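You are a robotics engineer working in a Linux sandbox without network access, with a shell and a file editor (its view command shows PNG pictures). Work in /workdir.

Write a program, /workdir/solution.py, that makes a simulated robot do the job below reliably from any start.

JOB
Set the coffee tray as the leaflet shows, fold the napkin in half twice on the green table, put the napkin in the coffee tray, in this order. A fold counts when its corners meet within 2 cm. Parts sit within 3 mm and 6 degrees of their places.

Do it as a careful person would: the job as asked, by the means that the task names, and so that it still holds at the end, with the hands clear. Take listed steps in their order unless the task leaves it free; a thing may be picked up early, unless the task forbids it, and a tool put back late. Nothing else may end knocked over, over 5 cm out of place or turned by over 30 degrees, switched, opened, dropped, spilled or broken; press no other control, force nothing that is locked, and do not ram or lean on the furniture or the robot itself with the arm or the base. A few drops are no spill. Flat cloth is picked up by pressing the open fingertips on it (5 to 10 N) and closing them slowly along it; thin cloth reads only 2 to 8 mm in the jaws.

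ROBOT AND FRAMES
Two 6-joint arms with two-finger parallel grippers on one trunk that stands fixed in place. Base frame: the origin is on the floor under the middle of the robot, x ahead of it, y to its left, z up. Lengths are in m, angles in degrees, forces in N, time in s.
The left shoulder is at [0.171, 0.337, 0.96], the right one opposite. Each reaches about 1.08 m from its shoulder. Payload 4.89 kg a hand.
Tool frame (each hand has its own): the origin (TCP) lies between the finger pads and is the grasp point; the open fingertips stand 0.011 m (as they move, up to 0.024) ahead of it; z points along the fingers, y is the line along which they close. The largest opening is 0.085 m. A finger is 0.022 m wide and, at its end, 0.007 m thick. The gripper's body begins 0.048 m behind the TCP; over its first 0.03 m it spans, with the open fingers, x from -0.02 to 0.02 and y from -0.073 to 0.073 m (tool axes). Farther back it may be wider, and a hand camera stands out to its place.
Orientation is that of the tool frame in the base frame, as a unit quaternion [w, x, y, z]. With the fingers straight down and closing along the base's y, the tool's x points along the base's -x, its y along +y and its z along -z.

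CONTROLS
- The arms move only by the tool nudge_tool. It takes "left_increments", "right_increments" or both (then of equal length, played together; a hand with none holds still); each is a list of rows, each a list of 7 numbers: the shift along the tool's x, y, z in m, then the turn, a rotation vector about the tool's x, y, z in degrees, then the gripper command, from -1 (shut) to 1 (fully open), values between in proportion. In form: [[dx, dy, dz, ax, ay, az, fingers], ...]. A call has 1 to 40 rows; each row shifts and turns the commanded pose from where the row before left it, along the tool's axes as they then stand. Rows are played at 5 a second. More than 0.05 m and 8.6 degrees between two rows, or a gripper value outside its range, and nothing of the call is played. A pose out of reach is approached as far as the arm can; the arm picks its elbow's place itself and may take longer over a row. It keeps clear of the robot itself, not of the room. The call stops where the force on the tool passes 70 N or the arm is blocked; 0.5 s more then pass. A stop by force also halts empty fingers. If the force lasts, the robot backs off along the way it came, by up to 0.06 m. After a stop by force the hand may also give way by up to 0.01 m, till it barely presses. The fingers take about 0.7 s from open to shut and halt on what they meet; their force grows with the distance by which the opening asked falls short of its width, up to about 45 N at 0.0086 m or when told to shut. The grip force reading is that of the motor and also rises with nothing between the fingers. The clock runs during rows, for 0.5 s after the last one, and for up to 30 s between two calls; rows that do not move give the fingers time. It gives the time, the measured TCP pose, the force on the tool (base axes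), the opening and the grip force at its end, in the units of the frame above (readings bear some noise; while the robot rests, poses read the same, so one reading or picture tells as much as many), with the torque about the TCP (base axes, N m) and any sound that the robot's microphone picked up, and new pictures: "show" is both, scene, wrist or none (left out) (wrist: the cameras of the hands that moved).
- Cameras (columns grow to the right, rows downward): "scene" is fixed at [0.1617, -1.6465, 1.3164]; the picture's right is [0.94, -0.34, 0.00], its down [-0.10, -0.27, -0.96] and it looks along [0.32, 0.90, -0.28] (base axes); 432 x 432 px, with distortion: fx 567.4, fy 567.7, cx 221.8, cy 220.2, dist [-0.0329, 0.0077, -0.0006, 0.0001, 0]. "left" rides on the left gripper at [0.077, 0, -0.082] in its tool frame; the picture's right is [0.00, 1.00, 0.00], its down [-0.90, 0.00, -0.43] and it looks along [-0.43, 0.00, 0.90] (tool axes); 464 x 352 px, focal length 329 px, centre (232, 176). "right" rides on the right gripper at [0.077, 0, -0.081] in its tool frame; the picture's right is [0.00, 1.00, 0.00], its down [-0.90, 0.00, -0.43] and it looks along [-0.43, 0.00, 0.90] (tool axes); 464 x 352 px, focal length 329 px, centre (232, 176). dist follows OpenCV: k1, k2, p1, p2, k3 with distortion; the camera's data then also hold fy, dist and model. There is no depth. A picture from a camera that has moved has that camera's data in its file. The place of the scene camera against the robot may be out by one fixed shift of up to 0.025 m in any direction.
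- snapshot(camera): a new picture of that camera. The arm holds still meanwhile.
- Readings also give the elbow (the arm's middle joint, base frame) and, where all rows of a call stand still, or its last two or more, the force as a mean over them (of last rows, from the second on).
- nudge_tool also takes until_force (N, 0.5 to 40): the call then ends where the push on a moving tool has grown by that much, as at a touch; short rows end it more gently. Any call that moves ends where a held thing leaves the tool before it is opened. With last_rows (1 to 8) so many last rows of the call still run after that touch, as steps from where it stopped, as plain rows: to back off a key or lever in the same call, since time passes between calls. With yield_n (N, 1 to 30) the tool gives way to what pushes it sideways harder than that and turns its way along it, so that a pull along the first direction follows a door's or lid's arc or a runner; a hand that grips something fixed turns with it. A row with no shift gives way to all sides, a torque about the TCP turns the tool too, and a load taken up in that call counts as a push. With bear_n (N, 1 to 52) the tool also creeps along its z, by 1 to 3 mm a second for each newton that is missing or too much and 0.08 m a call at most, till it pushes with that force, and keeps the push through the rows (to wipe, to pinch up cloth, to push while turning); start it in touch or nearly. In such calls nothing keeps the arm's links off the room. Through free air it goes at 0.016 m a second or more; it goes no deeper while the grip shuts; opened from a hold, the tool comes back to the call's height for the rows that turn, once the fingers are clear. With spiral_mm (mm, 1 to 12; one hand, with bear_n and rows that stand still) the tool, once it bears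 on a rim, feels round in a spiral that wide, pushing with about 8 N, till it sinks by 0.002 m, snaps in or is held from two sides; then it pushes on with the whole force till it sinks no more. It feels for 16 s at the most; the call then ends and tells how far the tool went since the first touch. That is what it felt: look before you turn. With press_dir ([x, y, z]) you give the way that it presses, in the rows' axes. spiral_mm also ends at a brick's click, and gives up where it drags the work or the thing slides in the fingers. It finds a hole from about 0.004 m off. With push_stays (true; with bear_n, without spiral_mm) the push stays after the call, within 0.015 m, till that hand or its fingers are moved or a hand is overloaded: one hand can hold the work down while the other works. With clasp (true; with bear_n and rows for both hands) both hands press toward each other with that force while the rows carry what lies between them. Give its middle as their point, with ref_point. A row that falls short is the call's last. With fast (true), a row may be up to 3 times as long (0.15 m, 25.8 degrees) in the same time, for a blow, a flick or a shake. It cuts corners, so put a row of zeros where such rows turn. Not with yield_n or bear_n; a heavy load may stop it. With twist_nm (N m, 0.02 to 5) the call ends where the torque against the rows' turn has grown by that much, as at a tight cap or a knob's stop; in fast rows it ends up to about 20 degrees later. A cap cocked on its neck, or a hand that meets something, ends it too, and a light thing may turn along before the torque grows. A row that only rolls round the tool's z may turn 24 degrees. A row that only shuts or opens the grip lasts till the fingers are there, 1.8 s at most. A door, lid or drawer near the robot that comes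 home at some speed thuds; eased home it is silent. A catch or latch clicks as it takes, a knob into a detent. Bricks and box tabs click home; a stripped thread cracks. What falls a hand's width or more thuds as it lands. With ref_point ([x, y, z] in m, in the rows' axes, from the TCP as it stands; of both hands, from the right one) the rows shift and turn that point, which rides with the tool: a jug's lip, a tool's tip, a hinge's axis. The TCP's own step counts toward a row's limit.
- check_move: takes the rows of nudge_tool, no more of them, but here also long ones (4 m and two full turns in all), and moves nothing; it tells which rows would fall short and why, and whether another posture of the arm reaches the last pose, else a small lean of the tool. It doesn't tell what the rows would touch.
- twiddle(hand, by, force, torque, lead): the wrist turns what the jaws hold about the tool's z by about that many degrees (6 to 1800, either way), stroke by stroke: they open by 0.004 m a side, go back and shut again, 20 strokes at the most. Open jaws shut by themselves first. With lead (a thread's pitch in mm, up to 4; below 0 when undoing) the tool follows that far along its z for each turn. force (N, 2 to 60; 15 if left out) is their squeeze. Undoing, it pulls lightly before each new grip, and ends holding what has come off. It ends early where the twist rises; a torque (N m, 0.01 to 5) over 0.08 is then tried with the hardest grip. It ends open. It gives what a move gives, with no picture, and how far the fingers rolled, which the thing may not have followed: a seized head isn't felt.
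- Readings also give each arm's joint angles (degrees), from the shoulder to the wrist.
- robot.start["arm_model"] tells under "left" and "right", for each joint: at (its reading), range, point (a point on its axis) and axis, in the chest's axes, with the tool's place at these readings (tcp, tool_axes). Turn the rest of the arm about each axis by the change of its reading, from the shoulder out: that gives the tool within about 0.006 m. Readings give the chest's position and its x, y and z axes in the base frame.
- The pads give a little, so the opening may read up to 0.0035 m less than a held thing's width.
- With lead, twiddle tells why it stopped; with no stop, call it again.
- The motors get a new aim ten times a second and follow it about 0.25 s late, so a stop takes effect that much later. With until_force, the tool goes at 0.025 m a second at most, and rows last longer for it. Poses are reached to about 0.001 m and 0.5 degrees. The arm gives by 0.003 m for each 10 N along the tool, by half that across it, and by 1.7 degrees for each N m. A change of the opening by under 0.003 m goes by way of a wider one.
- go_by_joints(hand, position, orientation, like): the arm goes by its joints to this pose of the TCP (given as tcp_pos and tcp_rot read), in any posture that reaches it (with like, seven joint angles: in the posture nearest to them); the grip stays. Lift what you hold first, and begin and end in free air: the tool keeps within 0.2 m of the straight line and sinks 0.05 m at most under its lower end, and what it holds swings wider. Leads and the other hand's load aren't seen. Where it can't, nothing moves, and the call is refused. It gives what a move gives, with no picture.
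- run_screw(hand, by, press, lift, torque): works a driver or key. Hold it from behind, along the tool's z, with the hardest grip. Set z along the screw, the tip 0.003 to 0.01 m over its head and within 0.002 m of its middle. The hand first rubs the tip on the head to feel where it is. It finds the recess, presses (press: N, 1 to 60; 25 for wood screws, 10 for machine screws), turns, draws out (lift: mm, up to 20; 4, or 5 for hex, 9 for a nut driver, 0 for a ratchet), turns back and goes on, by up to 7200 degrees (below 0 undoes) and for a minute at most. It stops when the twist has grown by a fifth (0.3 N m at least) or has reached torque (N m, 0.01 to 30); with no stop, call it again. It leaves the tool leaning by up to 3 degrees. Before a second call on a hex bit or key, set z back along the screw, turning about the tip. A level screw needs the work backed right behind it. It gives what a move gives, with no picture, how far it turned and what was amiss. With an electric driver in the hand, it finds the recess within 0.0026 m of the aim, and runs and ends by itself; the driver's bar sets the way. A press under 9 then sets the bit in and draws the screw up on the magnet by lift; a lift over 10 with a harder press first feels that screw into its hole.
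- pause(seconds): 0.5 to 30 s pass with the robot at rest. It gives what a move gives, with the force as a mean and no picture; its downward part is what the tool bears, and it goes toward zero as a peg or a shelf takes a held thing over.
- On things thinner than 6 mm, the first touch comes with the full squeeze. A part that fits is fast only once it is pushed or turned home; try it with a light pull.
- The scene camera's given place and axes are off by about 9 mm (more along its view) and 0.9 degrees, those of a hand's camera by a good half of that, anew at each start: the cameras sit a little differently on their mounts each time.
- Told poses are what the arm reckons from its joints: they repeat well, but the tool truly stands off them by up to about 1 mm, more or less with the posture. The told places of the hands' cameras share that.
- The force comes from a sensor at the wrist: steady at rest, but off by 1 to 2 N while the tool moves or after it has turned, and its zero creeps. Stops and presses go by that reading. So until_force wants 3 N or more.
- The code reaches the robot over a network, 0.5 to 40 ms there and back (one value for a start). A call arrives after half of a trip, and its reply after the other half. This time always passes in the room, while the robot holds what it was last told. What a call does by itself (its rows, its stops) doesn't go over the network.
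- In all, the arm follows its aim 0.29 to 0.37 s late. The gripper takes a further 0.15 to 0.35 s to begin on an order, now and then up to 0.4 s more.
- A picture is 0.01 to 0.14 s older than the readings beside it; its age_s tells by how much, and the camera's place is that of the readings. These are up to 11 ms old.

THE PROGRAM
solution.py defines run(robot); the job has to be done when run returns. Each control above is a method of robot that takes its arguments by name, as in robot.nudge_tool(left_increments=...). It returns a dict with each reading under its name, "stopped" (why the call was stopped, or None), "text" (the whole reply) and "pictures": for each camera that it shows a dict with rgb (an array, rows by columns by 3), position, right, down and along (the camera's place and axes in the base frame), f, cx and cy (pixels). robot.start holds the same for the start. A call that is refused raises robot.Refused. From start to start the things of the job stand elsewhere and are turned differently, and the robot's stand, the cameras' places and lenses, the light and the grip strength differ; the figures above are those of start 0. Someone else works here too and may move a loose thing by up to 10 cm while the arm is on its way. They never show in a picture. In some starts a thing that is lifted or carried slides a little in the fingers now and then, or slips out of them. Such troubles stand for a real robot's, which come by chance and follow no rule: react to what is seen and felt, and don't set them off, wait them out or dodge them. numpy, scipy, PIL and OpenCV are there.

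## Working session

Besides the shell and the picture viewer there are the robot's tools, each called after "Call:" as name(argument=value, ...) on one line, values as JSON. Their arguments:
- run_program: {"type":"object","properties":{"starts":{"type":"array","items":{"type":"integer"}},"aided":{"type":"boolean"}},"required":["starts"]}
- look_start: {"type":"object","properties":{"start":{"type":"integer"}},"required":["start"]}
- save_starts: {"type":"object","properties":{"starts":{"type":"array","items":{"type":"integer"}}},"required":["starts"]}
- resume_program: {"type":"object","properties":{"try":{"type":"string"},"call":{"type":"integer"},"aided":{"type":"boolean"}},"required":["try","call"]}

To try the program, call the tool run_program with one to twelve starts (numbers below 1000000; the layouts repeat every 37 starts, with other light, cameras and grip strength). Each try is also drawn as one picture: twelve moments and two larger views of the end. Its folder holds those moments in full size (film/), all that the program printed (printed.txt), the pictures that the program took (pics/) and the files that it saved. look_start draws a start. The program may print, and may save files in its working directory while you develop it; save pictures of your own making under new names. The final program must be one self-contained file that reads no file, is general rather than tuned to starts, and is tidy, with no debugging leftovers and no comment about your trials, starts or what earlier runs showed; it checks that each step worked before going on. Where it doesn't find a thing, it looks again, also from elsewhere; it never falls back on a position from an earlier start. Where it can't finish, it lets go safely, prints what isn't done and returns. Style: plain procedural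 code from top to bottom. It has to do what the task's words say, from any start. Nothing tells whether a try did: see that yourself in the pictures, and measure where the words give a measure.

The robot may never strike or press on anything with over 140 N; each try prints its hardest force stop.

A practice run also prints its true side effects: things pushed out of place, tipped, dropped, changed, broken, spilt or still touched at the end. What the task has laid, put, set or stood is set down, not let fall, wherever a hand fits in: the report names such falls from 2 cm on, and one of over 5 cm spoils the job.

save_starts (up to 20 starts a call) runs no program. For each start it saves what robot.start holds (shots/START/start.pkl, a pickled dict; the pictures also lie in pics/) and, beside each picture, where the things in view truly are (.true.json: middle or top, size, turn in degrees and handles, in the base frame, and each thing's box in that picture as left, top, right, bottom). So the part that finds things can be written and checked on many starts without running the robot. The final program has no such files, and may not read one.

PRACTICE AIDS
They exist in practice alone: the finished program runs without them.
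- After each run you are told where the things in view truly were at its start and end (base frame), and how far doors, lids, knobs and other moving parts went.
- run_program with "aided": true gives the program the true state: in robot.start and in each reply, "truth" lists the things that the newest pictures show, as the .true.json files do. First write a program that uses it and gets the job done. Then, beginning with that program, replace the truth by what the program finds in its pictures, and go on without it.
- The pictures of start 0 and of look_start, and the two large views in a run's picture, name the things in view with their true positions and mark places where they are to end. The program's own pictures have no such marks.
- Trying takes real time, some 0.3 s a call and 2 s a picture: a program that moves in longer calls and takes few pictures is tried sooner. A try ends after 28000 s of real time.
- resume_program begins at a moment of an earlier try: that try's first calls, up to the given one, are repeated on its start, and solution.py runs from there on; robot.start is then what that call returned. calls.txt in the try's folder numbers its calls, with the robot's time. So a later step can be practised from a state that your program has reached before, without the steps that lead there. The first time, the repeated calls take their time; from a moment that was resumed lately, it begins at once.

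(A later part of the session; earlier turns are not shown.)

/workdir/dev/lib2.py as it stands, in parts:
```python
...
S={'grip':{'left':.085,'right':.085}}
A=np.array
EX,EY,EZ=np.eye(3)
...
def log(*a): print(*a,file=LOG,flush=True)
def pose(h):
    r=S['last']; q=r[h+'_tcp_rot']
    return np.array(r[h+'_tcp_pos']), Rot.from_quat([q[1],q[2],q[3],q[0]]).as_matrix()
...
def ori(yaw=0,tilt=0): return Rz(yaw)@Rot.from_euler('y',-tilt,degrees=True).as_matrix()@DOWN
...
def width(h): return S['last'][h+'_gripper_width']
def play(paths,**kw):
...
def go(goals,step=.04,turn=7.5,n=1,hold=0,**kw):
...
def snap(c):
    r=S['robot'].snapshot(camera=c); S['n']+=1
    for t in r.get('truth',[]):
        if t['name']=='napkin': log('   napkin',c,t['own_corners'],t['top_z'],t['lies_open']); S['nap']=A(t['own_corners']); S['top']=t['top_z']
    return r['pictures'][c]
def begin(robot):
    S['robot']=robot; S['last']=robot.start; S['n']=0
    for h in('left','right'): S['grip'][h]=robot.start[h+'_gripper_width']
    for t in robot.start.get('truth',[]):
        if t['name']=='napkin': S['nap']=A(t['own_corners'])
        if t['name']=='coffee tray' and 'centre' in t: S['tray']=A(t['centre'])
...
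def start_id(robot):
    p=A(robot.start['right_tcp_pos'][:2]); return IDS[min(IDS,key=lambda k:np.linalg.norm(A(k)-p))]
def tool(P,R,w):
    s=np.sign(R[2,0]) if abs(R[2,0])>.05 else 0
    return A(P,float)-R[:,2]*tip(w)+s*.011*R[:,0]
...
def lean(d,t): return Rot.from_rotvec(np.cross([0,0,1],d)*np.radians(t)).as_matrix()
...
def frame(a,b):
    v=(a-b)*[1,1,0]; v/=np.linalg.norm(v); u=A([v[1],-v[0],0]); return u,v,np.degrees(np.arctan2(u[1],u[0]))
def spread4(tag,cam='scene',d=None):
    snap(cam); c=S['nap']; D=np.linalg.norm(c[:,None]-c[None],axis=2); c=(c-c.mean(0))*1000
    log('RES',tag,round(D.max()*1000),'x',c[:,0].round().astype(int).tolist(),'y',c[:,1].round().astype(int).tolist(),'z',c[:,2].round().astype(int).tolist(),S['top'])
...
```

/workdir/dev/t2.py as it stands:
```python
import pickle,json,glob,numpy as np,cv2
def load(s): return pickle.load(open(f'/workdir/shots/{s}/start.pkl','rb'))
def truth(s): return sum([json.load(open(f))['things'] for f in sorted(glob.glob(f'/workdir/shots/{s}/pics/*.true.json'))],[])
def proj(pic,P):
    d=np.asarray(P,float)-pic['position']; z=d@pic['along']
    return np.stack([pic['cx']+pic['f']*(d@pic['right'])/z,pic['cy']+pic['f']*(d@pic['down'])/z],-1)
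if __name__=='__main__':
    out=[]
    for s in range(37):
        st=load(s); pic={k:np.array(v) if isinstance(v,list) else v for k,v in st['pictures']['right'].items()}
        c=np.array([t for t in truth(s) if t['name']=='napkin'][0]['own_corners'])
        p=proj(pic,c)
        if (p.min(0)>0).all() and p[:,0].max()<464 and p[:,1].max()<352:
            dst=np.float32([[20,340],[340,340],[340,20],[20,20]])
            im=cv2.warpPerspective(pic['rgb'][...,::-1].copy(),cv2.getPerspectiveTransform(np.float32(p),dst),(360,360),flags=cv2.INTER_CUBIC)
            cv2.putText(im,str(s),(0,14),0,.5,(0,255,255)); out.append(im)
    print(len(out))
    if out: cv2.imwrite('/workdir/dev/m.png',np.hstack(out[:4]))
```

```bash
cd /workdir; python -c "
import sys; sys.path.insert(0,'dev')
from t2 import *
for s in range(37):
    T=truth(s); nap=[t for t in T if t['name']=='napkin']; tr=[t for t in T if t['name']=='coffee tray' and 'centre' in t]
    P={}
    for t in T:
        if t['name'] in('coffee beaker','sugar pot','sugar pot lid','milk carafe'): P[tuple(t['centre'])]=t['name']
    tr=tr[0]['centre']; c=np.array(nap[0]['own_corners'])
    ymin=min(p[1] for p in P)
    print(s,tr[:2],'nap',c.mean(0)[:2].round(3),'yaw',round(np.degrees(np.arctan2(*(c[3]+c[2]-c[0]-c[1])[1::-1]))),'n',len(P),'room',round(ymin-.024-tr[1]-.143,3),' '.join('%s(%.2f,%.2f)'%(n.split()[-1][0],p[0],p[1]) for p,n in P.items()))
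"
```

```text
0 [0.76, -0.38] nap [ 0.826 -0.039] yaw 9 n 6 room 0.355 b(0.75,0.40) b(0.67,0.14) b(0.69,0.32) p(0.79,0.21) l(0.85,0.36) c(0.93,0.22)
1 [0.81, -0.38] nap [ 0.82  -0.055] yaw 4 n 6 room 0.36 b(0.76,0.15) b(0.79,0.40) b(0.96,0.27) p(0.66,0.31) l(0.87,0.15) c(0.79,0.24)
2 [0.81, -0.28] nap [0.801 0.044] yaw 1 n 6 room 0.36 b(0.77,0.38) b(0.73,0.30) b(0.89,0.44) p(0.98,0.38) l(0.85,0.25) c(0.78,0.46)
3 [0.76, -0.43] nap [ 0.817 -0.108] yaw 2 n 6 room 0.395 b(0.67,0.15) b(0.81,0.13) b(0.70,0.28) p(0.88,0.32) l(0.78,0.40) c(0.94,0.14)
4 [0.76, -0.28] nap [0.763 0.041] yaw 4 n 6 room 0.364 b(0.88,0.40) b(0.67,0.36) b(0.70,0.25) p(0.79,0.25) l(0.72,0.57) c(0.72,0.44)
5 [0.76, -0.28] nap [0.8   0.061] yaw -4 n 6 room 0.357 b(0.72,0.30) b(0.68,0.42) b(0.93,0.30) p(0.80,0.24) l(0.84,0.39) c(0.69,0.54)
6 [0.76, -0.33] nap [ 0.753 -0.015] yaw 0 n 6 room 0.373 b(0.77,0.45) b(0.77,0.21) b(0.66,0.21) p(0.94,0.26) l(0.64,0.41) c(0.82,0.33)
7 [0.81, -0.33] nap [ 0.832 -0.015] yaw 0 n 6 room 0.377 b(0.70,0.23) b(1.02,0.41) b(0.69,0.35) p(0.83,0.21) l(0.89,0.35) c(0.80,0.47)
8 [0.81, -0.28] nap [0.822 0.041] yaw -1 n 6 room 0.362 b(0.81,0.33) b(0.68,0.33) b(0.69,0.54) p(0.69,0.25) l(0.82,0.47) c(0.74,0.42)
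9 [0.76, -0.33] nap [0.781 0.007] yaw 2 n 6 room 0.369 b(0.64,0.37) b(0.71,0.28) b(0.73,0.21) p(0.85,0.25) l(0.77,0.46) c(0.87,0.41)
10 [0.76, -0.43] nap [ 0.781 -0.093] yaw 2 n 6 room 0.361 b(0.79,0.40) b(0.71,0.20) b(0.71,0.36) p(0.63,0.27) l(0.70,0.10) c(0.88,0.17)
11 [0.76, -0.28] nap [0.741 0.033] yaw 1 n 6 room 0.37 b(0.64,0.26) b(0.61,0.38) b(0.70,0.51) p(0.80,0.39) l(0.81,0.52) c(0.74,0.27)
12 [0.76, -0.38] nap [ 0.759 -0.061] yaw 0 n 6 room 0.374 b(0.74,0.20) b(0.85,0.20) b(0.66,0.27) p(0.80,0.38) l(0.77,0.50) c(0.64,0.16)
13 [0.86, -0.28] nap [0.914 0.06 ] yaw -3 n 6 room 0.358 b(0.81,0.55) b(0.90,0.30) b(0.84,0.41) p(0.92,0.58) l(0.76,0.24) c(0.99,0.40)
14 [0.76, -0.43] nap [ 0.767 -0.099] yaw 1 n 6 room 0.361 b(0.64,0.21) b(0.75,0.16) b(0.67,0.33) p(0.94,0.14) l(0.78,0.42) c(0.62,0.10)
15 [0.76, -0.33] nap [0.76  0.021] yaw 0 n 6 room 0.382 b(0.76,0.24) b(0.63,0.32) b(0.71,0.48) p(1.00,0.29) l(0.64,0.22) c(0.74,0.39)
16 [0.76, -0.43] nap [ 0.76  -0.094] yaw -9 n 6 room 0.378 b(0.67,0.12) b(0.77,0.24) b(0.83,0.43) p(0.94,0.34) l(0.68,0.40) c(0.87,0.16)
17 [0.76, -0.23] nap [0.782 0.09 ] yaw 0 n 6 room 0.374 b(0.67,0.36) b(0.91,0.31) b(0.78,0.41) p(0.79,0.56) l(0.70,0.59) c(0.78,0.33)
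18 [0.76, -0.33] nap [ 0.774 -0.006] yaw 3 n 6 room 0.359 b(0.87,0.32) b(0.67,0.24) b(0.79,0.20) p(0.76,0.32) l(0.76,0.43) c(0.63,0.35)
19 [0.76, -0.43] nap [ 0.811 -0.115] yaw 1 n 6 room 0.393 b(0.81,0.13) b(0.69,0.13) b(0.59,0.18) p(0.68,0.33) l(0.86,0.26) c(0.76,0.24)
20 [0.76, -0.28] nap [0.784 0.032] yaw 1 n 6 room 0.357 b(0.86,0.25) b(0.67,0.44) b(0.75,0.46) p(0.67,0.29) l(0.78,0.24) c(0.85,0.39)
21 [0.76, -0.28] nap [0.815 0.062] yaw 8 n 6 room 0.377 b(0.76,0.42) b(0.62,0.26) b(0.73,0.53) p(0.88,0.37) l(0.94,0.51) c(0.77,0.31)
22 [0.76, -0.33] nap [ 0.835 -0.002] yaw -5 n 6 room 0.404 b(0.82,0.24) b(0.97,0.39) b(0.78,0.48) p(0.68,0.31) l(0.90,0.31) c(0.77,0.32)
23 [0.76, -0.33] nap [0.781 0.007] yaw 2 n 6 room 0.388 b(0.91,0.30) b(0.84,0.39) b(0.65,0.26) p(0.82,0.23) l(0.68,0.45) c(0.75,0.36)
24 [0.76, -0.43] nap [ 0.761 -0.102] yaw 3 n 6 room 0.392 b(0.70,0.21) b(0.61,0.18) b(0.92,0.21) p(0.64,0.33) l(0.84,0.40) c(0.69,0.13)
25 [0.76, -0.43] nap [ 0.785 -0.112] yaw 0 n 6 room 0.349 b(0.59,0.15) b(0.68,0.26) b(0.69,0.09) p(0.82,0.09) l(0.70,0.38) c(0.83,0.21)
26 [0.76, -0.43] nap [ 0.776 -0.112] yaw 1 n 6 room 0.356 b(0.79,0.12) b(0.88,0.10) b(0.68,0.37) p(0.64,0.09) l(0.83,0.34) c(0.71,0.23)
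27 [0.76, -0.33] nap [0.754 0.017] yaw 3 n 6 room 0.358 b(0.65,0.30) b(0.58,0.20) b(0.85,0.22) p(0.91,0.36) l(0.81,0.36) c(0.70,0.20)
28 [0.76, -0.33] nap [ 0.797 -0.004] yaw -1 n 6 room 0.377 b(0.76,0.21) b(0.65,0.23) b(0.63,0.30) p(0.85,0.22) l(0.91,0.33) c(0.94,0.43)
29 [0.81, -0.28] nap [0.811 0.06 ] yaw 3 n 6 room 0.366 b(0.78,0.25) b(0.69,0.39) b(0.88,0.44) p(0.96,0.29) l(0.71,0.48) c(0.77,0.36)
30 [0.76, -0.38] nap [ 0.755 -0.057] yaw 2 n 6 room 0.396 b(0.91,0.22) b(0.75,0.18) b(0.84,0.43) p(0.65,0.20) l(0.64,0.30) c(0.77,0.28)
31 [0.76, -0.23] nap [0.814 0.104] yaw -3 n 6 room 0.36 b(0.65,0.30) b(0.78,0.36) b(0.76,0.45) p(0.63,0.40) l(0.86,0.54) c(0.90,0.32)
32 [0.76, -0.43] nap [ 0.785 -0.108] yaw 3 n 6 room 0.368 b(0.84,0.37) b(0.89,0.12) b(0.68,0.31) p(0.71,0.43) l(0.84,0.22) c(0.74,0.10)
33 [0.76, -0.33] nap [ 0.774 -0.009] yaw 4 n 6 room 0.365 b(0.68,0.29) b(0.87,0.33) b(0.76,0.35) p(0.70,0.20) l(0.80,0.46) c(0.84,0.21)
34 [0.76, -0.33] nap [ 0.8   -0.013] yaw 3 n 6 room 0.371 b(0.73,0.21) b(0.74,0.31) b(0.73,0.44) p(0.98,0.29) l(0.94,0.42) c(0.61,0.35)
35 [0.76, -0.33] nap [0.825 0.027] yaw 7 n 6 room 0.404 b(0.85,0.48) b(0.66,0.26) b(0.67,0.37) p(0.79,0.30) l(0.89,0.24) c(0.66,0.52)
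36 [0.76, -0.33] nap [ 0.8   -0.001] yaw 4 n 6 room 0.363 b(0.70,0.30) b(0.60,0.29) b(0.69,0.42) p(0.63,0.20) l(0.89,0.33) c(0.77,0.22)
```

```bash
cd /workdir; for r in 013_start4 014_start4 015_start4; do echo "#### $r"; sed -n '/^def main/,$p' runs/$r/solution.py; done; grep -h RES runs/013_*/log.txt runs/014_*/log.txt | cut -c1-170
```

```text
#### 013_start4
#### 014_start4
def main(robot):
    s=start_id(robot); tr=S['tray']; front=tr[0]-.175; h='right'
    jy,mode={5:(0,'edge'),11:(0,'corner'),4:(90,'edge'),17:(90,'corner')}[s]
    Y=S['nap'][:,1].mean(); X=front+.055
    fold1(X,Y)
    E=max(tr[1]+.143+.12,-.03)
    u,v,yaw=fold2(E)
    go({h:([.6,-.25,.95],ori(),.085)})
    c=S['nap']; K=c.mean(0); a=c@v
    P=K-u*.008+v*(a.max()-K@v+.025)
    jog('left',P,-v,.025+a.max()-a.min()-(.007 if jy==0 else .011),ori(yaw+jy),.74)
    spread4('jog v')
    c=S['nap']; K=c.mean(0); a=c@u
    P=K-v*.008+u*(a.max()-K@u+.025)
    jog('left',P,-u,.025+a.max()-a.min()-(.007 if jy==0 else .011),ori(yaw+90-jy),.74)
    go({'left':([.6,Y+.35,.97],ori(),.085)})
    go({h:([K[0]-.16,K[1]-.08,.88],ori(),.085)})
    spread4('jog u','right')
    K=S['nap'].mean(0); T=tr+[.031,-.031,0]
    if mode=='edge': d=-v; P=K-u*.078-v*.1; R=ori(yaw); w=.06; L=.1
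    else: d=-(u+v)/2**.5; P=K+d*.15; R=ori(yaw-45); w=.065; L=.15
    C=K-(u+v)*.074
    edgepinch(h,P,d,R,w,8,.744)
    spread4('gripped')
    H=L+.035
    go({h:(tool([*(P-d*L*.6)[:2],.74+H],R,0),R,0)},step=.015)
    go({h:(tool([*(P-d*L*.6)[:2],.86+H],R,0),R,0)},step=.025,hold=2)
    spread4('hang2')
    Q=Rz(-yaw); R=Q@R; d=Q@d; E=T+Q@(P-C); E[2]=.753
    go({h:(tool([*(E-d*L*1.1)[:2],.86+H],R,0),R,0)},step=.025,hold=2)
    laydown({h:E},{h:R},d,H+.01,0,run=L*1.1)
    spread4('laid')
    q=pose(h)[0]
    play({h:[(q+d*ww/2+EZ*(tip(ww)-.024),R,ww) for ww in np.linspace(0,w*.8,9)]})
    go({h:(pose(h)[0]+EZ*.06,None,None)},step=.02)
    go({h:([T[0]-.08,T[1],.9],ori(),.085)})
    spread4('tray','right')
#### 015_start4
def main(robot):
    s=start_id(robot); tr=S['tray']; front=tr[0]-.175; h='right'
    tilt,side,off={5:(20,'ends',.07),11:(20,'ends',.05),4:(35,'ends',.07),17:(35,'open',.06),6:(35,'ends',.05),27:(20,'open',.06)}[s]
    Y=S['nap'][:,1].mean(); X=front+.055
    fold1(X,Y)
    E=max(tr[1]+.143+.12,-.03)
    u,v,yaw=fold2(E,tilt=tilt)
    K=S['nap'].mean(0); e=-(u+v)/2**.5
    P=K-(u+v)*.125; R=ori(yaw+45,20)
    go({h:(tool([*P[:2],.8],R,0),R,0)}); go({h:(tool([*P[:2],.7425],R,0),R,0)},step=.015,hold=2)
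    vjog('left',K,e,ori(yaw+45),[.005,.018,.03],.74)
    go({'left':([.6,Y+.35,.97],ori(),.085)})
    go({h:(pose(h)[0]+EZ*.05,None,None)},step=.02)
    go({h:([K[0]-.16,K[1]-.08,.88],ori(),.085)})
    spread4('jogged','right')
    K=S['nap'].mean(0); T=tr+[.031,-.031,0]; C=K-(u+v)*.074; w=.06
    if side=='ends': d=v; P=K-u*off-v*.04; R=ori(yaw-180); Q=Rz(180-yaw)
    else: d=u; P=K-v*off-u*.04; R=ori(yaw-90); Q=Rz(-90-yaw)
    if side=='ends':
        go({h:(None,ori(-90),None)}); R1=ori(-90)
    L=.112
    edgepinch(h,P,d,R,w,8,.744)
    spread4('gripped')
    H=L+.035
    go({h:(tool([*(P-d*L*.6)[:2],.74+H],R,0),R,0)},step=.015)
    go({h:(tool([*(P-d*L*.6)[:2],1.0],R,0),R,0)},step=.025,hold=2)
    if side=='ends': go({h:(None,ori(-90),None)},turn=6)
    R=Q@R; d=Q@d; E=T+Q@(P-C)+d*.005; E[2]=.753
    go({h:(tool([*(E-d*L*1.15)[:2],1.0],R,0),R,0)},step=.025,turn=6,hold=3)
    spread4('hang2')
    go({h:(tool([*(E-d*L*1.15)[:2],.746+L+.012],R,0),R,0)},step=.02)
    play({h:[(tool([*(E-d*L*1.15*(1-np.sin(a)))[:2],E[2]+(L+.005)*np.cos(a)],R,0),R,0) for a in np.radians(np.linspace(4,90,20))]})
    spread4('laid','right')
    q=tool(E,R,0)
    play({h:[(q+d*ww/2+EZ*(tip(ww)-.024),R,ww) for ww in np.linspace(0,w*.8,9)]})
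    go({h:(pose(h)[0]+EZ*.06,None,None)},step=.02)
    go({h:([T[0]-.08,T[1],.9],ori(0 if side=='ends' else -90),.085)})
    go({h:(None,ori(),None)})
    spread4('tray','right')
RES fold1 [-2. -6.  1.] [ 2. -6.  0.]
RES creased [-3. -7.  1.] [ 0. -5.  0.] 0.757
RES pinched 308 x [-2, 3, 3, -5] y [154, -149, -154, 148] z [0, 0, 0, 1] 0.757
RES hang 308 x [-2, 3, 3, -5] y [154, -149, -154, 148] z [0, 0, 0, 1] 0.757
RES fold1 [-2. -6.  1.] [ 2. -5.  0.]
RES pinched 308 x [-2, 1, 3, -4] y [154, -149, -154, 148] z [0, 0, 0, 1] 0.759
RES hang 308 x [-2, 1, 3, -4] y [154, -149, -154, 148] z [0, 0, 0, 1] 0.759
RES fold1 [ 16. -14.   0.] [  0. -15.   0.]
RES creased [ 18. -14.   0.] [  1. -17.   0.] 0.757
RES pinched 316 x [-10, 1, 2, 8] y [157, -142, -159, 143] z [0, 0, 0, 0] 0.757
RES hang 316 x [-10, 1, 2, 8] y [157, -142, -159, 143] z [0, 0, 0, 0] 0.757
RES fold1 [ 0. -7.  1.] [ 0. -7.  0.]
RES pinched 309 x [-1, 2, 2, -1] y [154, -148, -154, 148] z [0, 0, 0, 1] 0.759
RES hang 309 x [-1, 2, 2, -1] y [154, -148, -154, 148] z [0, 0, 0, 1] 0.759
RES fold1 [ 0. -6.  1.] [ 2. -6.  0.]
RES creased [-1. -6.  1.] [ 1. -9.  0.] 0.757
RES pinched 308 x [-5, 4, 5, -6] y [153, -146, -155, 147] z [0, 0, 0, 1] 0.757
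RES hang 308 x [-5, 4, 5, -6] y [153, -146, -155, 147] z [0, 0, 0, 1] 0.757
RES fold1 [  0. -11.   1.] [  9. -11.   0.]
RES creased [  0. -10.   1.] [  9. -10.   0.] 0.76
RES pinched 312 x [12, -17, -8, 12] y [156, -146, -156, 146] z [0, 0, 0, 1] 0.76
RES hang 312 x [12, -17, -8, 12] y [156, -146, -156, 146] z [0, 0, 0, 1] 0.76
RES fold1 [ 0. -7.  1.] [ 0. -5.  0.]
RES pinched 259 x [4, 0, -2, -1] y [133, -124, -126, 118] z [0, 0, 0, 1] 0.765
RES hang 49 x [10, -4, -16, 8] y [17, -6, -24, 14] z [-6, -6, -2, 13] 0.901
RES fold2 27 x [11, -7, -12, 8] y [9, 5, -6, -7] z [-1, 0, -1, 1] 0.755
RES jog v 26 x [12, -8, -12, 8] y [6, 5, -3, -7] z [-1, 0, -1, 2] 0.755
RES jog u 21 x [9, -6, -9, 8] y [7, 5, -4, -7] z [-1, 1, -1, 2] 0.755
RES width 0.0031
RES gripped 21 x [8, -6, -9, 8] y [8, 5, -5, -7] z [-1, 1, -1, 2] 0.767
RES hang2 43 x [-1, -4, -19, 23] y [5, 4, -8, -1] z [-8, -4, 6, 4] 1.069
RES laid 68 x [7, -3, -36, 32] y [15, 8, -13, -11] z [0, -1, -1, 2] 0.786
RES tray 66 x [8, -2, -36, 30] y [16, 9, -12, -12] z [0, -1, -1, 2] 0.787
RES fold1 [-3. -6.  1.] [ 2. -6.  0.]
RES pinched 257 x [4, 0, -2, -1] y [131, -124, -126, 118] z [0, 0, 0, 1] 0.764
RES hang 25 x [8, -4, -11, 6] y [4, -6, -6, 7] z [-8, -6, 0, 12] 0.901
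RES fold2 23 x [6, -8, 0, 1] y [10, 6, -12, -3] z [-1, -1, -1, 2] 0.759
RES jog v 17 x [6, -9, 0, 2] y [7, 3, -9, -3] z [-1, -1, -1, 2] 0.758
RES jog u 17 x [5, -7, -2, 2] y [7, 4, -9, -3] z [-1, -2, -2, 4] 0.758
RES width 0.0043
RES gripped 17 x [5, -7, -1, 3] y [7, 4, -9, -4] z [-1, -1, -1, 3] 0.769
RES hang2 55 x [-1, 4, -3, -2] y [17, -1, -35, 20] z [-6, -10, 8, 7] 1.073
RES laid 118 x [5, 12, -20, 2] y [32, 18, -83, 32] z [0, -1, 0, 2] 0.781
RES tray 128 x [2, 7, -23, 15] y [40, 27, -86, 19] z [-1, -2, -2, 4] 0.792
RES fold1 [ 2. -6.  1.] [ 4. -7.  0.]
RES pinched 257 x [-2, -1, 5, -2] y [134, -120, -122, 108] z [-1, -1, 0, 0] 0.781
RES hang 34 x [2, 0, -3, 0] y [16, -13, -15, 13] z [-7, -6, 3, 12] 0.906
RES fold2 41 x [9, -14, -1, 4] y [20, -14, -8, 3] z [0, 0, 0, 1] 0.779
RES jog v 44 x [10, -16, 2, 6] y [20, -15, -7, 2] z [-1, -1, -1, 2] 0.778
RES jog u 41 x [6, -14, 3, 5] y [21, -15, -7, 1] z [-1, -1, -1, 3] 0.778
RES width 0.0059
RES gripped 39 x [3, -12, 8, 0] y [21, -15, -8, 1] z [-1, -1, -1, 3] 0.78
RES hang2 94 x [-46, -23, 41, 28] y [3, -14, -11, 21] z [-23, -16, 9, 32] 1.012
RES laid 98 x [-49, -16, 23, 43] y [9, -29, -12, 33] z [-6, -6, -6, 17] 0.806
RES tray 96 x [-48, -17, 22, 43] y [10, -30, -11, 30] z [-6, -5, -6, 16] 0.8
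RES fold1 [-1. -6.  1.] [ 3. -5.  0.]
RES pinched 261 x [1, -1, 5, -5] y [131, -125, -130, 123] z [0, 0, 0, 1] 0.766
RES hang 223 x [2, -3, 3, -3] y [114, -108, -106, 100] z [0, 0, 0, 1] 0.784
RES fold2 21 x [7, -9, 4, -4] y [10, 6, -10, -6] z [0, -1, -1, 2] 0.787
RES jog v 22 x [8, -9, 3, -3] y [7, 7, -11, -5] z [0, 0, 0, 2] 0.787
RES jog u 20 x [5, -6, 0, 1] y [7, 8, -11, -5] z [-1, -1, -1, 2] 0.787
RES width 0.0044
RES gripped 20 x [4, -9, 1, 2] y [8, 6, -11, -2] z [-1, -1, -1, 2] 0.783
RES hang2 28 x [0, -7, 2, 6] y [-7, 2, -8, 13] z [-9, -11, 11, 10] 1.012
RES laid 51 x [5, -11, 7, 1] y [11, 12, -36, 12] z [-1, -1, 3, 0] 0.783
RES tray 51 x [5, -11, 7, 1] y [11, 12, -36, 14] z [-1, -1, 2, -1] 0.782
```

```bash
cd /workdir; python - <<'E'
s=open('dev/lib2.py').read()
head=s[:s.index('def spread4')]
open('dev/lib3.py','w').write(head+'''
def see():
    for c in ('scene','right','left'):
        S['seen']=False; r=S['robot'].snapshot(camera=c); S['n']+=1
        for t in r.get('truth',[]):
            if t['name']=='napkin': S['nap']=A(t['own_corners']); S['top']=t['top_z']; return S['nap']
    log('RES unseen'); return S['nap']
def report(tag,a,b,order):
    c=see()[order]; D=np.linalg.norm(c[:,None]-c[None],axis=2); c=(c-c.mean(0))*1000
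    log('RES %-7s %3d'%(tag,round(D.max()*1000)),'a',(c@a).round().astype(int).tolist(),'b',(c@b).round().astype(int).tolist(),S['top'])
def pinch(spec,f=6,dw=.005,z0=.745,zup=.80):
    go({h:(tool([*P[:2],zup],R,w),R,w) for h,(P,R,w) in spec.items()},hold=1)
    go({h:(tool([*P[:2],z0],R,w),R,w) for h,(P,R,w) in spec.items()},step=.02,hold=1)
    go({h:(None,None,None) for h in spec},n=5,bear_n=f)
    for k in range(4):
        ws={h:min(v[2],width(h)) for h,v in spec.items()}
        n=max(1,int(max(ws.values())/dw+.3))
        r=play({h:[(*pose(h),ws[h]*max(0,1-(i+1)/n)) for i in range(n+1)] for h in spec},bear_n=f)
        if not r['stopped']: break
    go({h:(pose(h)[0]+EZ*(.0003*f+.0007),None,0) for h in spec},hold=3)
    go({h:(pose(h)[0]+EZ*.012,None,0) for h in spec},step=.003,hold=1)
    log('RES width',[width(h) for h in spec])
def lay(ends,Rs,d,H,tilts,prof):
    # prof: list of (distance before the end, height fraction); tilt grows with the descent
    def at(h,s,f):
        R=lean(d,tilts[h]*(1-f))@Rs[h]; P=A(ends[h],float)-d*s; P[2]=ends[h][2]+(H-ends[h][2])*f
        return tool(P,R,0),R,0
    go({h:at(h,*prof[0]) for h in ends},step=.02,turn=5,hold=4)
    pts=[]
    for (s0,f0),(s1,f1) in zip(prof,prof[1:]):
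        n=int(np.ceil(np.hypot(s1-s0,(f1-f0)*.13)/.012))
        pts+=[(s0+(s1-s0)*t,f0+(f1-f0)*t) for t in np.arange(1,n+1)/n]
    play({h:[at(h,*p) for p in pts+pts[-1:]] for h in ends})
ARC=[(.19,1),(.12,.75),(.02,0),(0,0)]
LINE=[(.17,1),(0,0)]
def release(hs,d):
    go({h:(None,None,.025) for h in hs},n=1)
    go({h:(pose(h)[0]+d*.025+EZ*.05,None,None) for h in hs},step=.02)
    go({h:(pose(h)[0]+EZ*.1,None,None) for h in hs})
def fold1(X,Y,sg,tilt,prof,w=.06,ins=.015,skew=0):
    NL,NR,FR,FL=S['nap']
    u,v,yaw=frame(NL+FL,NR+FR)
    spec={'left':((NL+FL)/2-v*ins+u*skew,ori(yaw+90),w),'right':((NR+FR)/2+v*ins-u*skew,ori(yaw-90),w)}
    pinch(spec)
    go({h:(tool([*spec[h][0][:2],.88],spec[h][1],0),None,0) for h in spec},step=.02,hold=1)
    half=np.linalg.norm(spec['left'][0]-spec['right'][0])/2
    lay({'left':A([X,Y+half,.752]),'right':A([X,Y-half,.752])},{'left':ori(90),'right':ori(-90)},sg*EX,.88,{'left':tilt,'right':tilt},prof)
    release(spec,sg*EX)
    go({'right':([.6,Y-.25,.95],ori(),.085),'left':([.6,Y+.25,.95],ori(),.085)})
    c=see(); log('RES fold1',((c[3]-c[0])*1000).round(),((c[2]-c[1])*1000).round(),S['top'])
def fold2(E,op,sg,tilts,prof,ins=(.025,.13),offs=(0,-.007),w=.06,nt=29):
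    # op: +1 open edge far, -1 open edge near; sg: lay direction along y; the open end is the left hand's
    c=S['nap']; a,b=(c[0]+c[3])/2,(c[1]+c[2])/2; u,v,yaw=frame(a,b); M=(a+b)/2
    near,far=('right','left') if op>0 else ('left','right')
    spec={'left':(M-op*u*ins[0]+v*offs[0],ori(yaw,nt*(op<0)),w),'right':(M-op*u*ins[1]+v*offs[1],ori(yaw,nt*(op>0)),w)}
    go({near:(tool(spec[near][0]+[-.05,0,.15],spec[near][1],w),spec[near][1],w)})
    go({far:(tool(spec[far][0]+[0,0,.15],spec[far][1],w),spec[far][1],w)})
    pinch(spec)
    go({h:(tool([*spec[h][0][:2],.88],spec[h][1],0),None,0) for h in spec},step=.02,hold=2)
    lo,hi=([0,1],[3,2]) if op>0 else ([3,2],[0,1])
    k=0 if sg>0 else 1
    order=[lo[k],hi[k],hi[1-k],lo[1-k]]
    report('hang',-EZ,op*u,order)
    ends={h:A([*(spec[h][0]+v*(E-M[1]))[:2],.753]) for h in spec}
    lay(ends,{h:spec[h][1] for h in spec},sg*v,.88,dict(zip(('left','right'),tilts)),prof)
    go({h:(None,None,.025) for h in spec},n=1)
    go({h:(pose(h)[0]+v*sg*.015+EZ*.05,None,None) for h in spec},step=.02)
    go({h:(pose(h)[0]+EZ*.1,spec[h][1],None) for h in spec})
    go({'left':([.55,M[1]+.35,.97],ori(),.085),'right':([.7,M[1]-.1,.93],ori(),.085)})
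    go({'right':([M[0]-op*.07-.09,E-sg*.075,.88],ori(),.085)})
    report('fold2',-sg*v,op*u,order); snap('right')
    return -sg*v,op*u,order
def slide(h,P0,y0,P1,y1,zt=.745,f=3,w=.08):
    go({h:(tool([*P0[:2],.80],ori(y0),w),ori(y0),w)},hold=1)
    go({h:(tool([*P0[:2],zt+.004],ori(y0),w),None,w)},step=.02,hold=1)
    go({h:(None,None,None)},n=5,bear_n=f)
    go({h:([*P1[:2],pose(h)[0][2]],ori(y1),None)},step=.01,turn=5,hold=2,bear_n=f)
    go({h:(pose(h)[0]+EZ*.06,None,None)},step=.02)
def flat(yaw,t): return ori(yaw,t)@Rz(90)
def run(robot):
    begin(robot)
    try: main(robot)
    except Exception as e:
        import traceback; log('RES ERR',repr(e),traceback.format_exc().splitlines()[-5:])
''')
E
cat dev/lib3.py > solution.py; cat >> solution.py <<'E'
def main(robot):
    s=start_id(robot); tr=S['tray']; F=tr[0]-.175; TL=tr[1]+.143; h='right'
    plan,tilts,prof,lt,off={4:('A',(20,20),ARC,55,.04),11:('A',(20,20),ARC,55,.06),5:('A',(0,30),ARC,45,.04),20:('A',(0,30),ARC,45,.06),
      21:('B',(20,10),ARC,55,.04),9:('B',(20,10),ARC,55,.06),6:('B',(45,0),ARC,45,.04),15:('B',(45,0),ARC,45,.06),
      27:('B',(0,0),ARC,60,.025),18:('B',(35,20),ARC,60,.05),23:('A',(0,0),ARC,60,.025),28:('B',(35,20),LINE,55,.05)}[s]
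    log('RES',s,plan,tilts,lt,off)
    Y=TL+.175
    if plan=='A':
        fold1(F+.055,Y,-1,25,LINE); a,b,order=fold2(TL+.12,1,-1,tilts,ARC,ins=(.028,.13))
    else:
        fold1(F+.185,Y,1,12,ARC); a,b,order=fold2(TL+.22,-1,1,tilts,prof,ins=(.025,.13))
    K=S['nap'].mean(0); C=K-(a+b)*.074
    side,other=(a,b) if plan=='A' else (b,a)
    turn=(180-np.degrees(np.arctan2(side[1],side[0]))+180)%360-180
    over=.032; Cy=TL+.14
    slide(h,C,-turn/2,[F-over+.074,Cy],turn/2)
    Q=Rz(turn); a,b,other=Q@a,Q@b,Q@other
    report('slid',a,b,order); K=S['nap'].mean(0)
    R=flat(0,lt); P=A([F-.002,(K-other*off)[1],.744])
    p=tool(P,R,0)-np.sign(R[2,0])*.011*R[:,0]*(abs(R[2,0])>.05)
    go({h:(p+[-.06,0,.1],R,.085)}); go({h:(p+[-.06,0,0],R,.085)},step=.025); go({h:(p,R,.085)},step=.015,hold=1)
    snap('right')
    go({h:(None,None,0)},n=8,hold=3); log('RES clamp',width(h),'over',round((F-K[0])*1000))
    report('clamped',a,b,order); L=.148-(P[0]-K[0])
    play({h:[(p+[L*.7*(1-np.cos(t)),0,(L+.02)*np.sin(t)],R,0) for t in np.radians(np.linspace(5,90,16))]})
    go({h:(pose(h)[0]+EZ*.09,None,0)},step=.025,hold=2)
    report('hang2',-EZ if plan=='B' else -EZ,other,order)
    T=tr+[.031,-.031,0]; Q=Rz(90); a,b,other=Q@a,Q@b,Q@other; R=Q@R
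    E=T+other*(.074-off); E[1]=T[1]-.066; E[2]=.755
    at=lambda s,z:(tool([E[0],E[1]+s,z],R,0),R,0)
    go({h:at(.14,.985)},step=.025,turn=5,hold=3)
    go({h:at(.14,.746+L+.008)},step=.02,hold=2)
    play({h:[at(.14*(1-np.sin(t)),E[2]+(L-.001)*np.cos(t)) for t in np.radians(np.linspace(4,90,20))]})
    report('laid',a,b,order)
    n=R[:,1]*np.sign(R[2,1]); p=at(0,E[2])[0]
    play({h:[(p+n*(w-.004)/2,R,w) for w in (.008,.014,.02,.02)]})
    go({h:(pose(h)[0]-R[:,2]*.05,None,None)},step=.008)
    go({h:(pose(h)[0]+EZ*.1,None,None)})
    go({h:([T[0]-.09,T[1],.92],ori(),.085)})
    report('tray',a,b,order); snap('right')
E
python -c "
import numpy as np
from scipy.spatial.transform import Rotation as Rot
DOWN=np.array([[-1.,0,0],[0,1,0],[0,0,-1]])
Rz=lambda t:Rot.from_euler('z',t,degrees=True).as_matrix()
print((Rot.from_euler('y',-55,degrees=True).as_matrix()@DOWN@Rz(90)).round(2))"
```

```text
[[-0.    0.57  0.82]
 [ 1.    0.    0.  ]
 [-0.    0.82 -0.57]]
```

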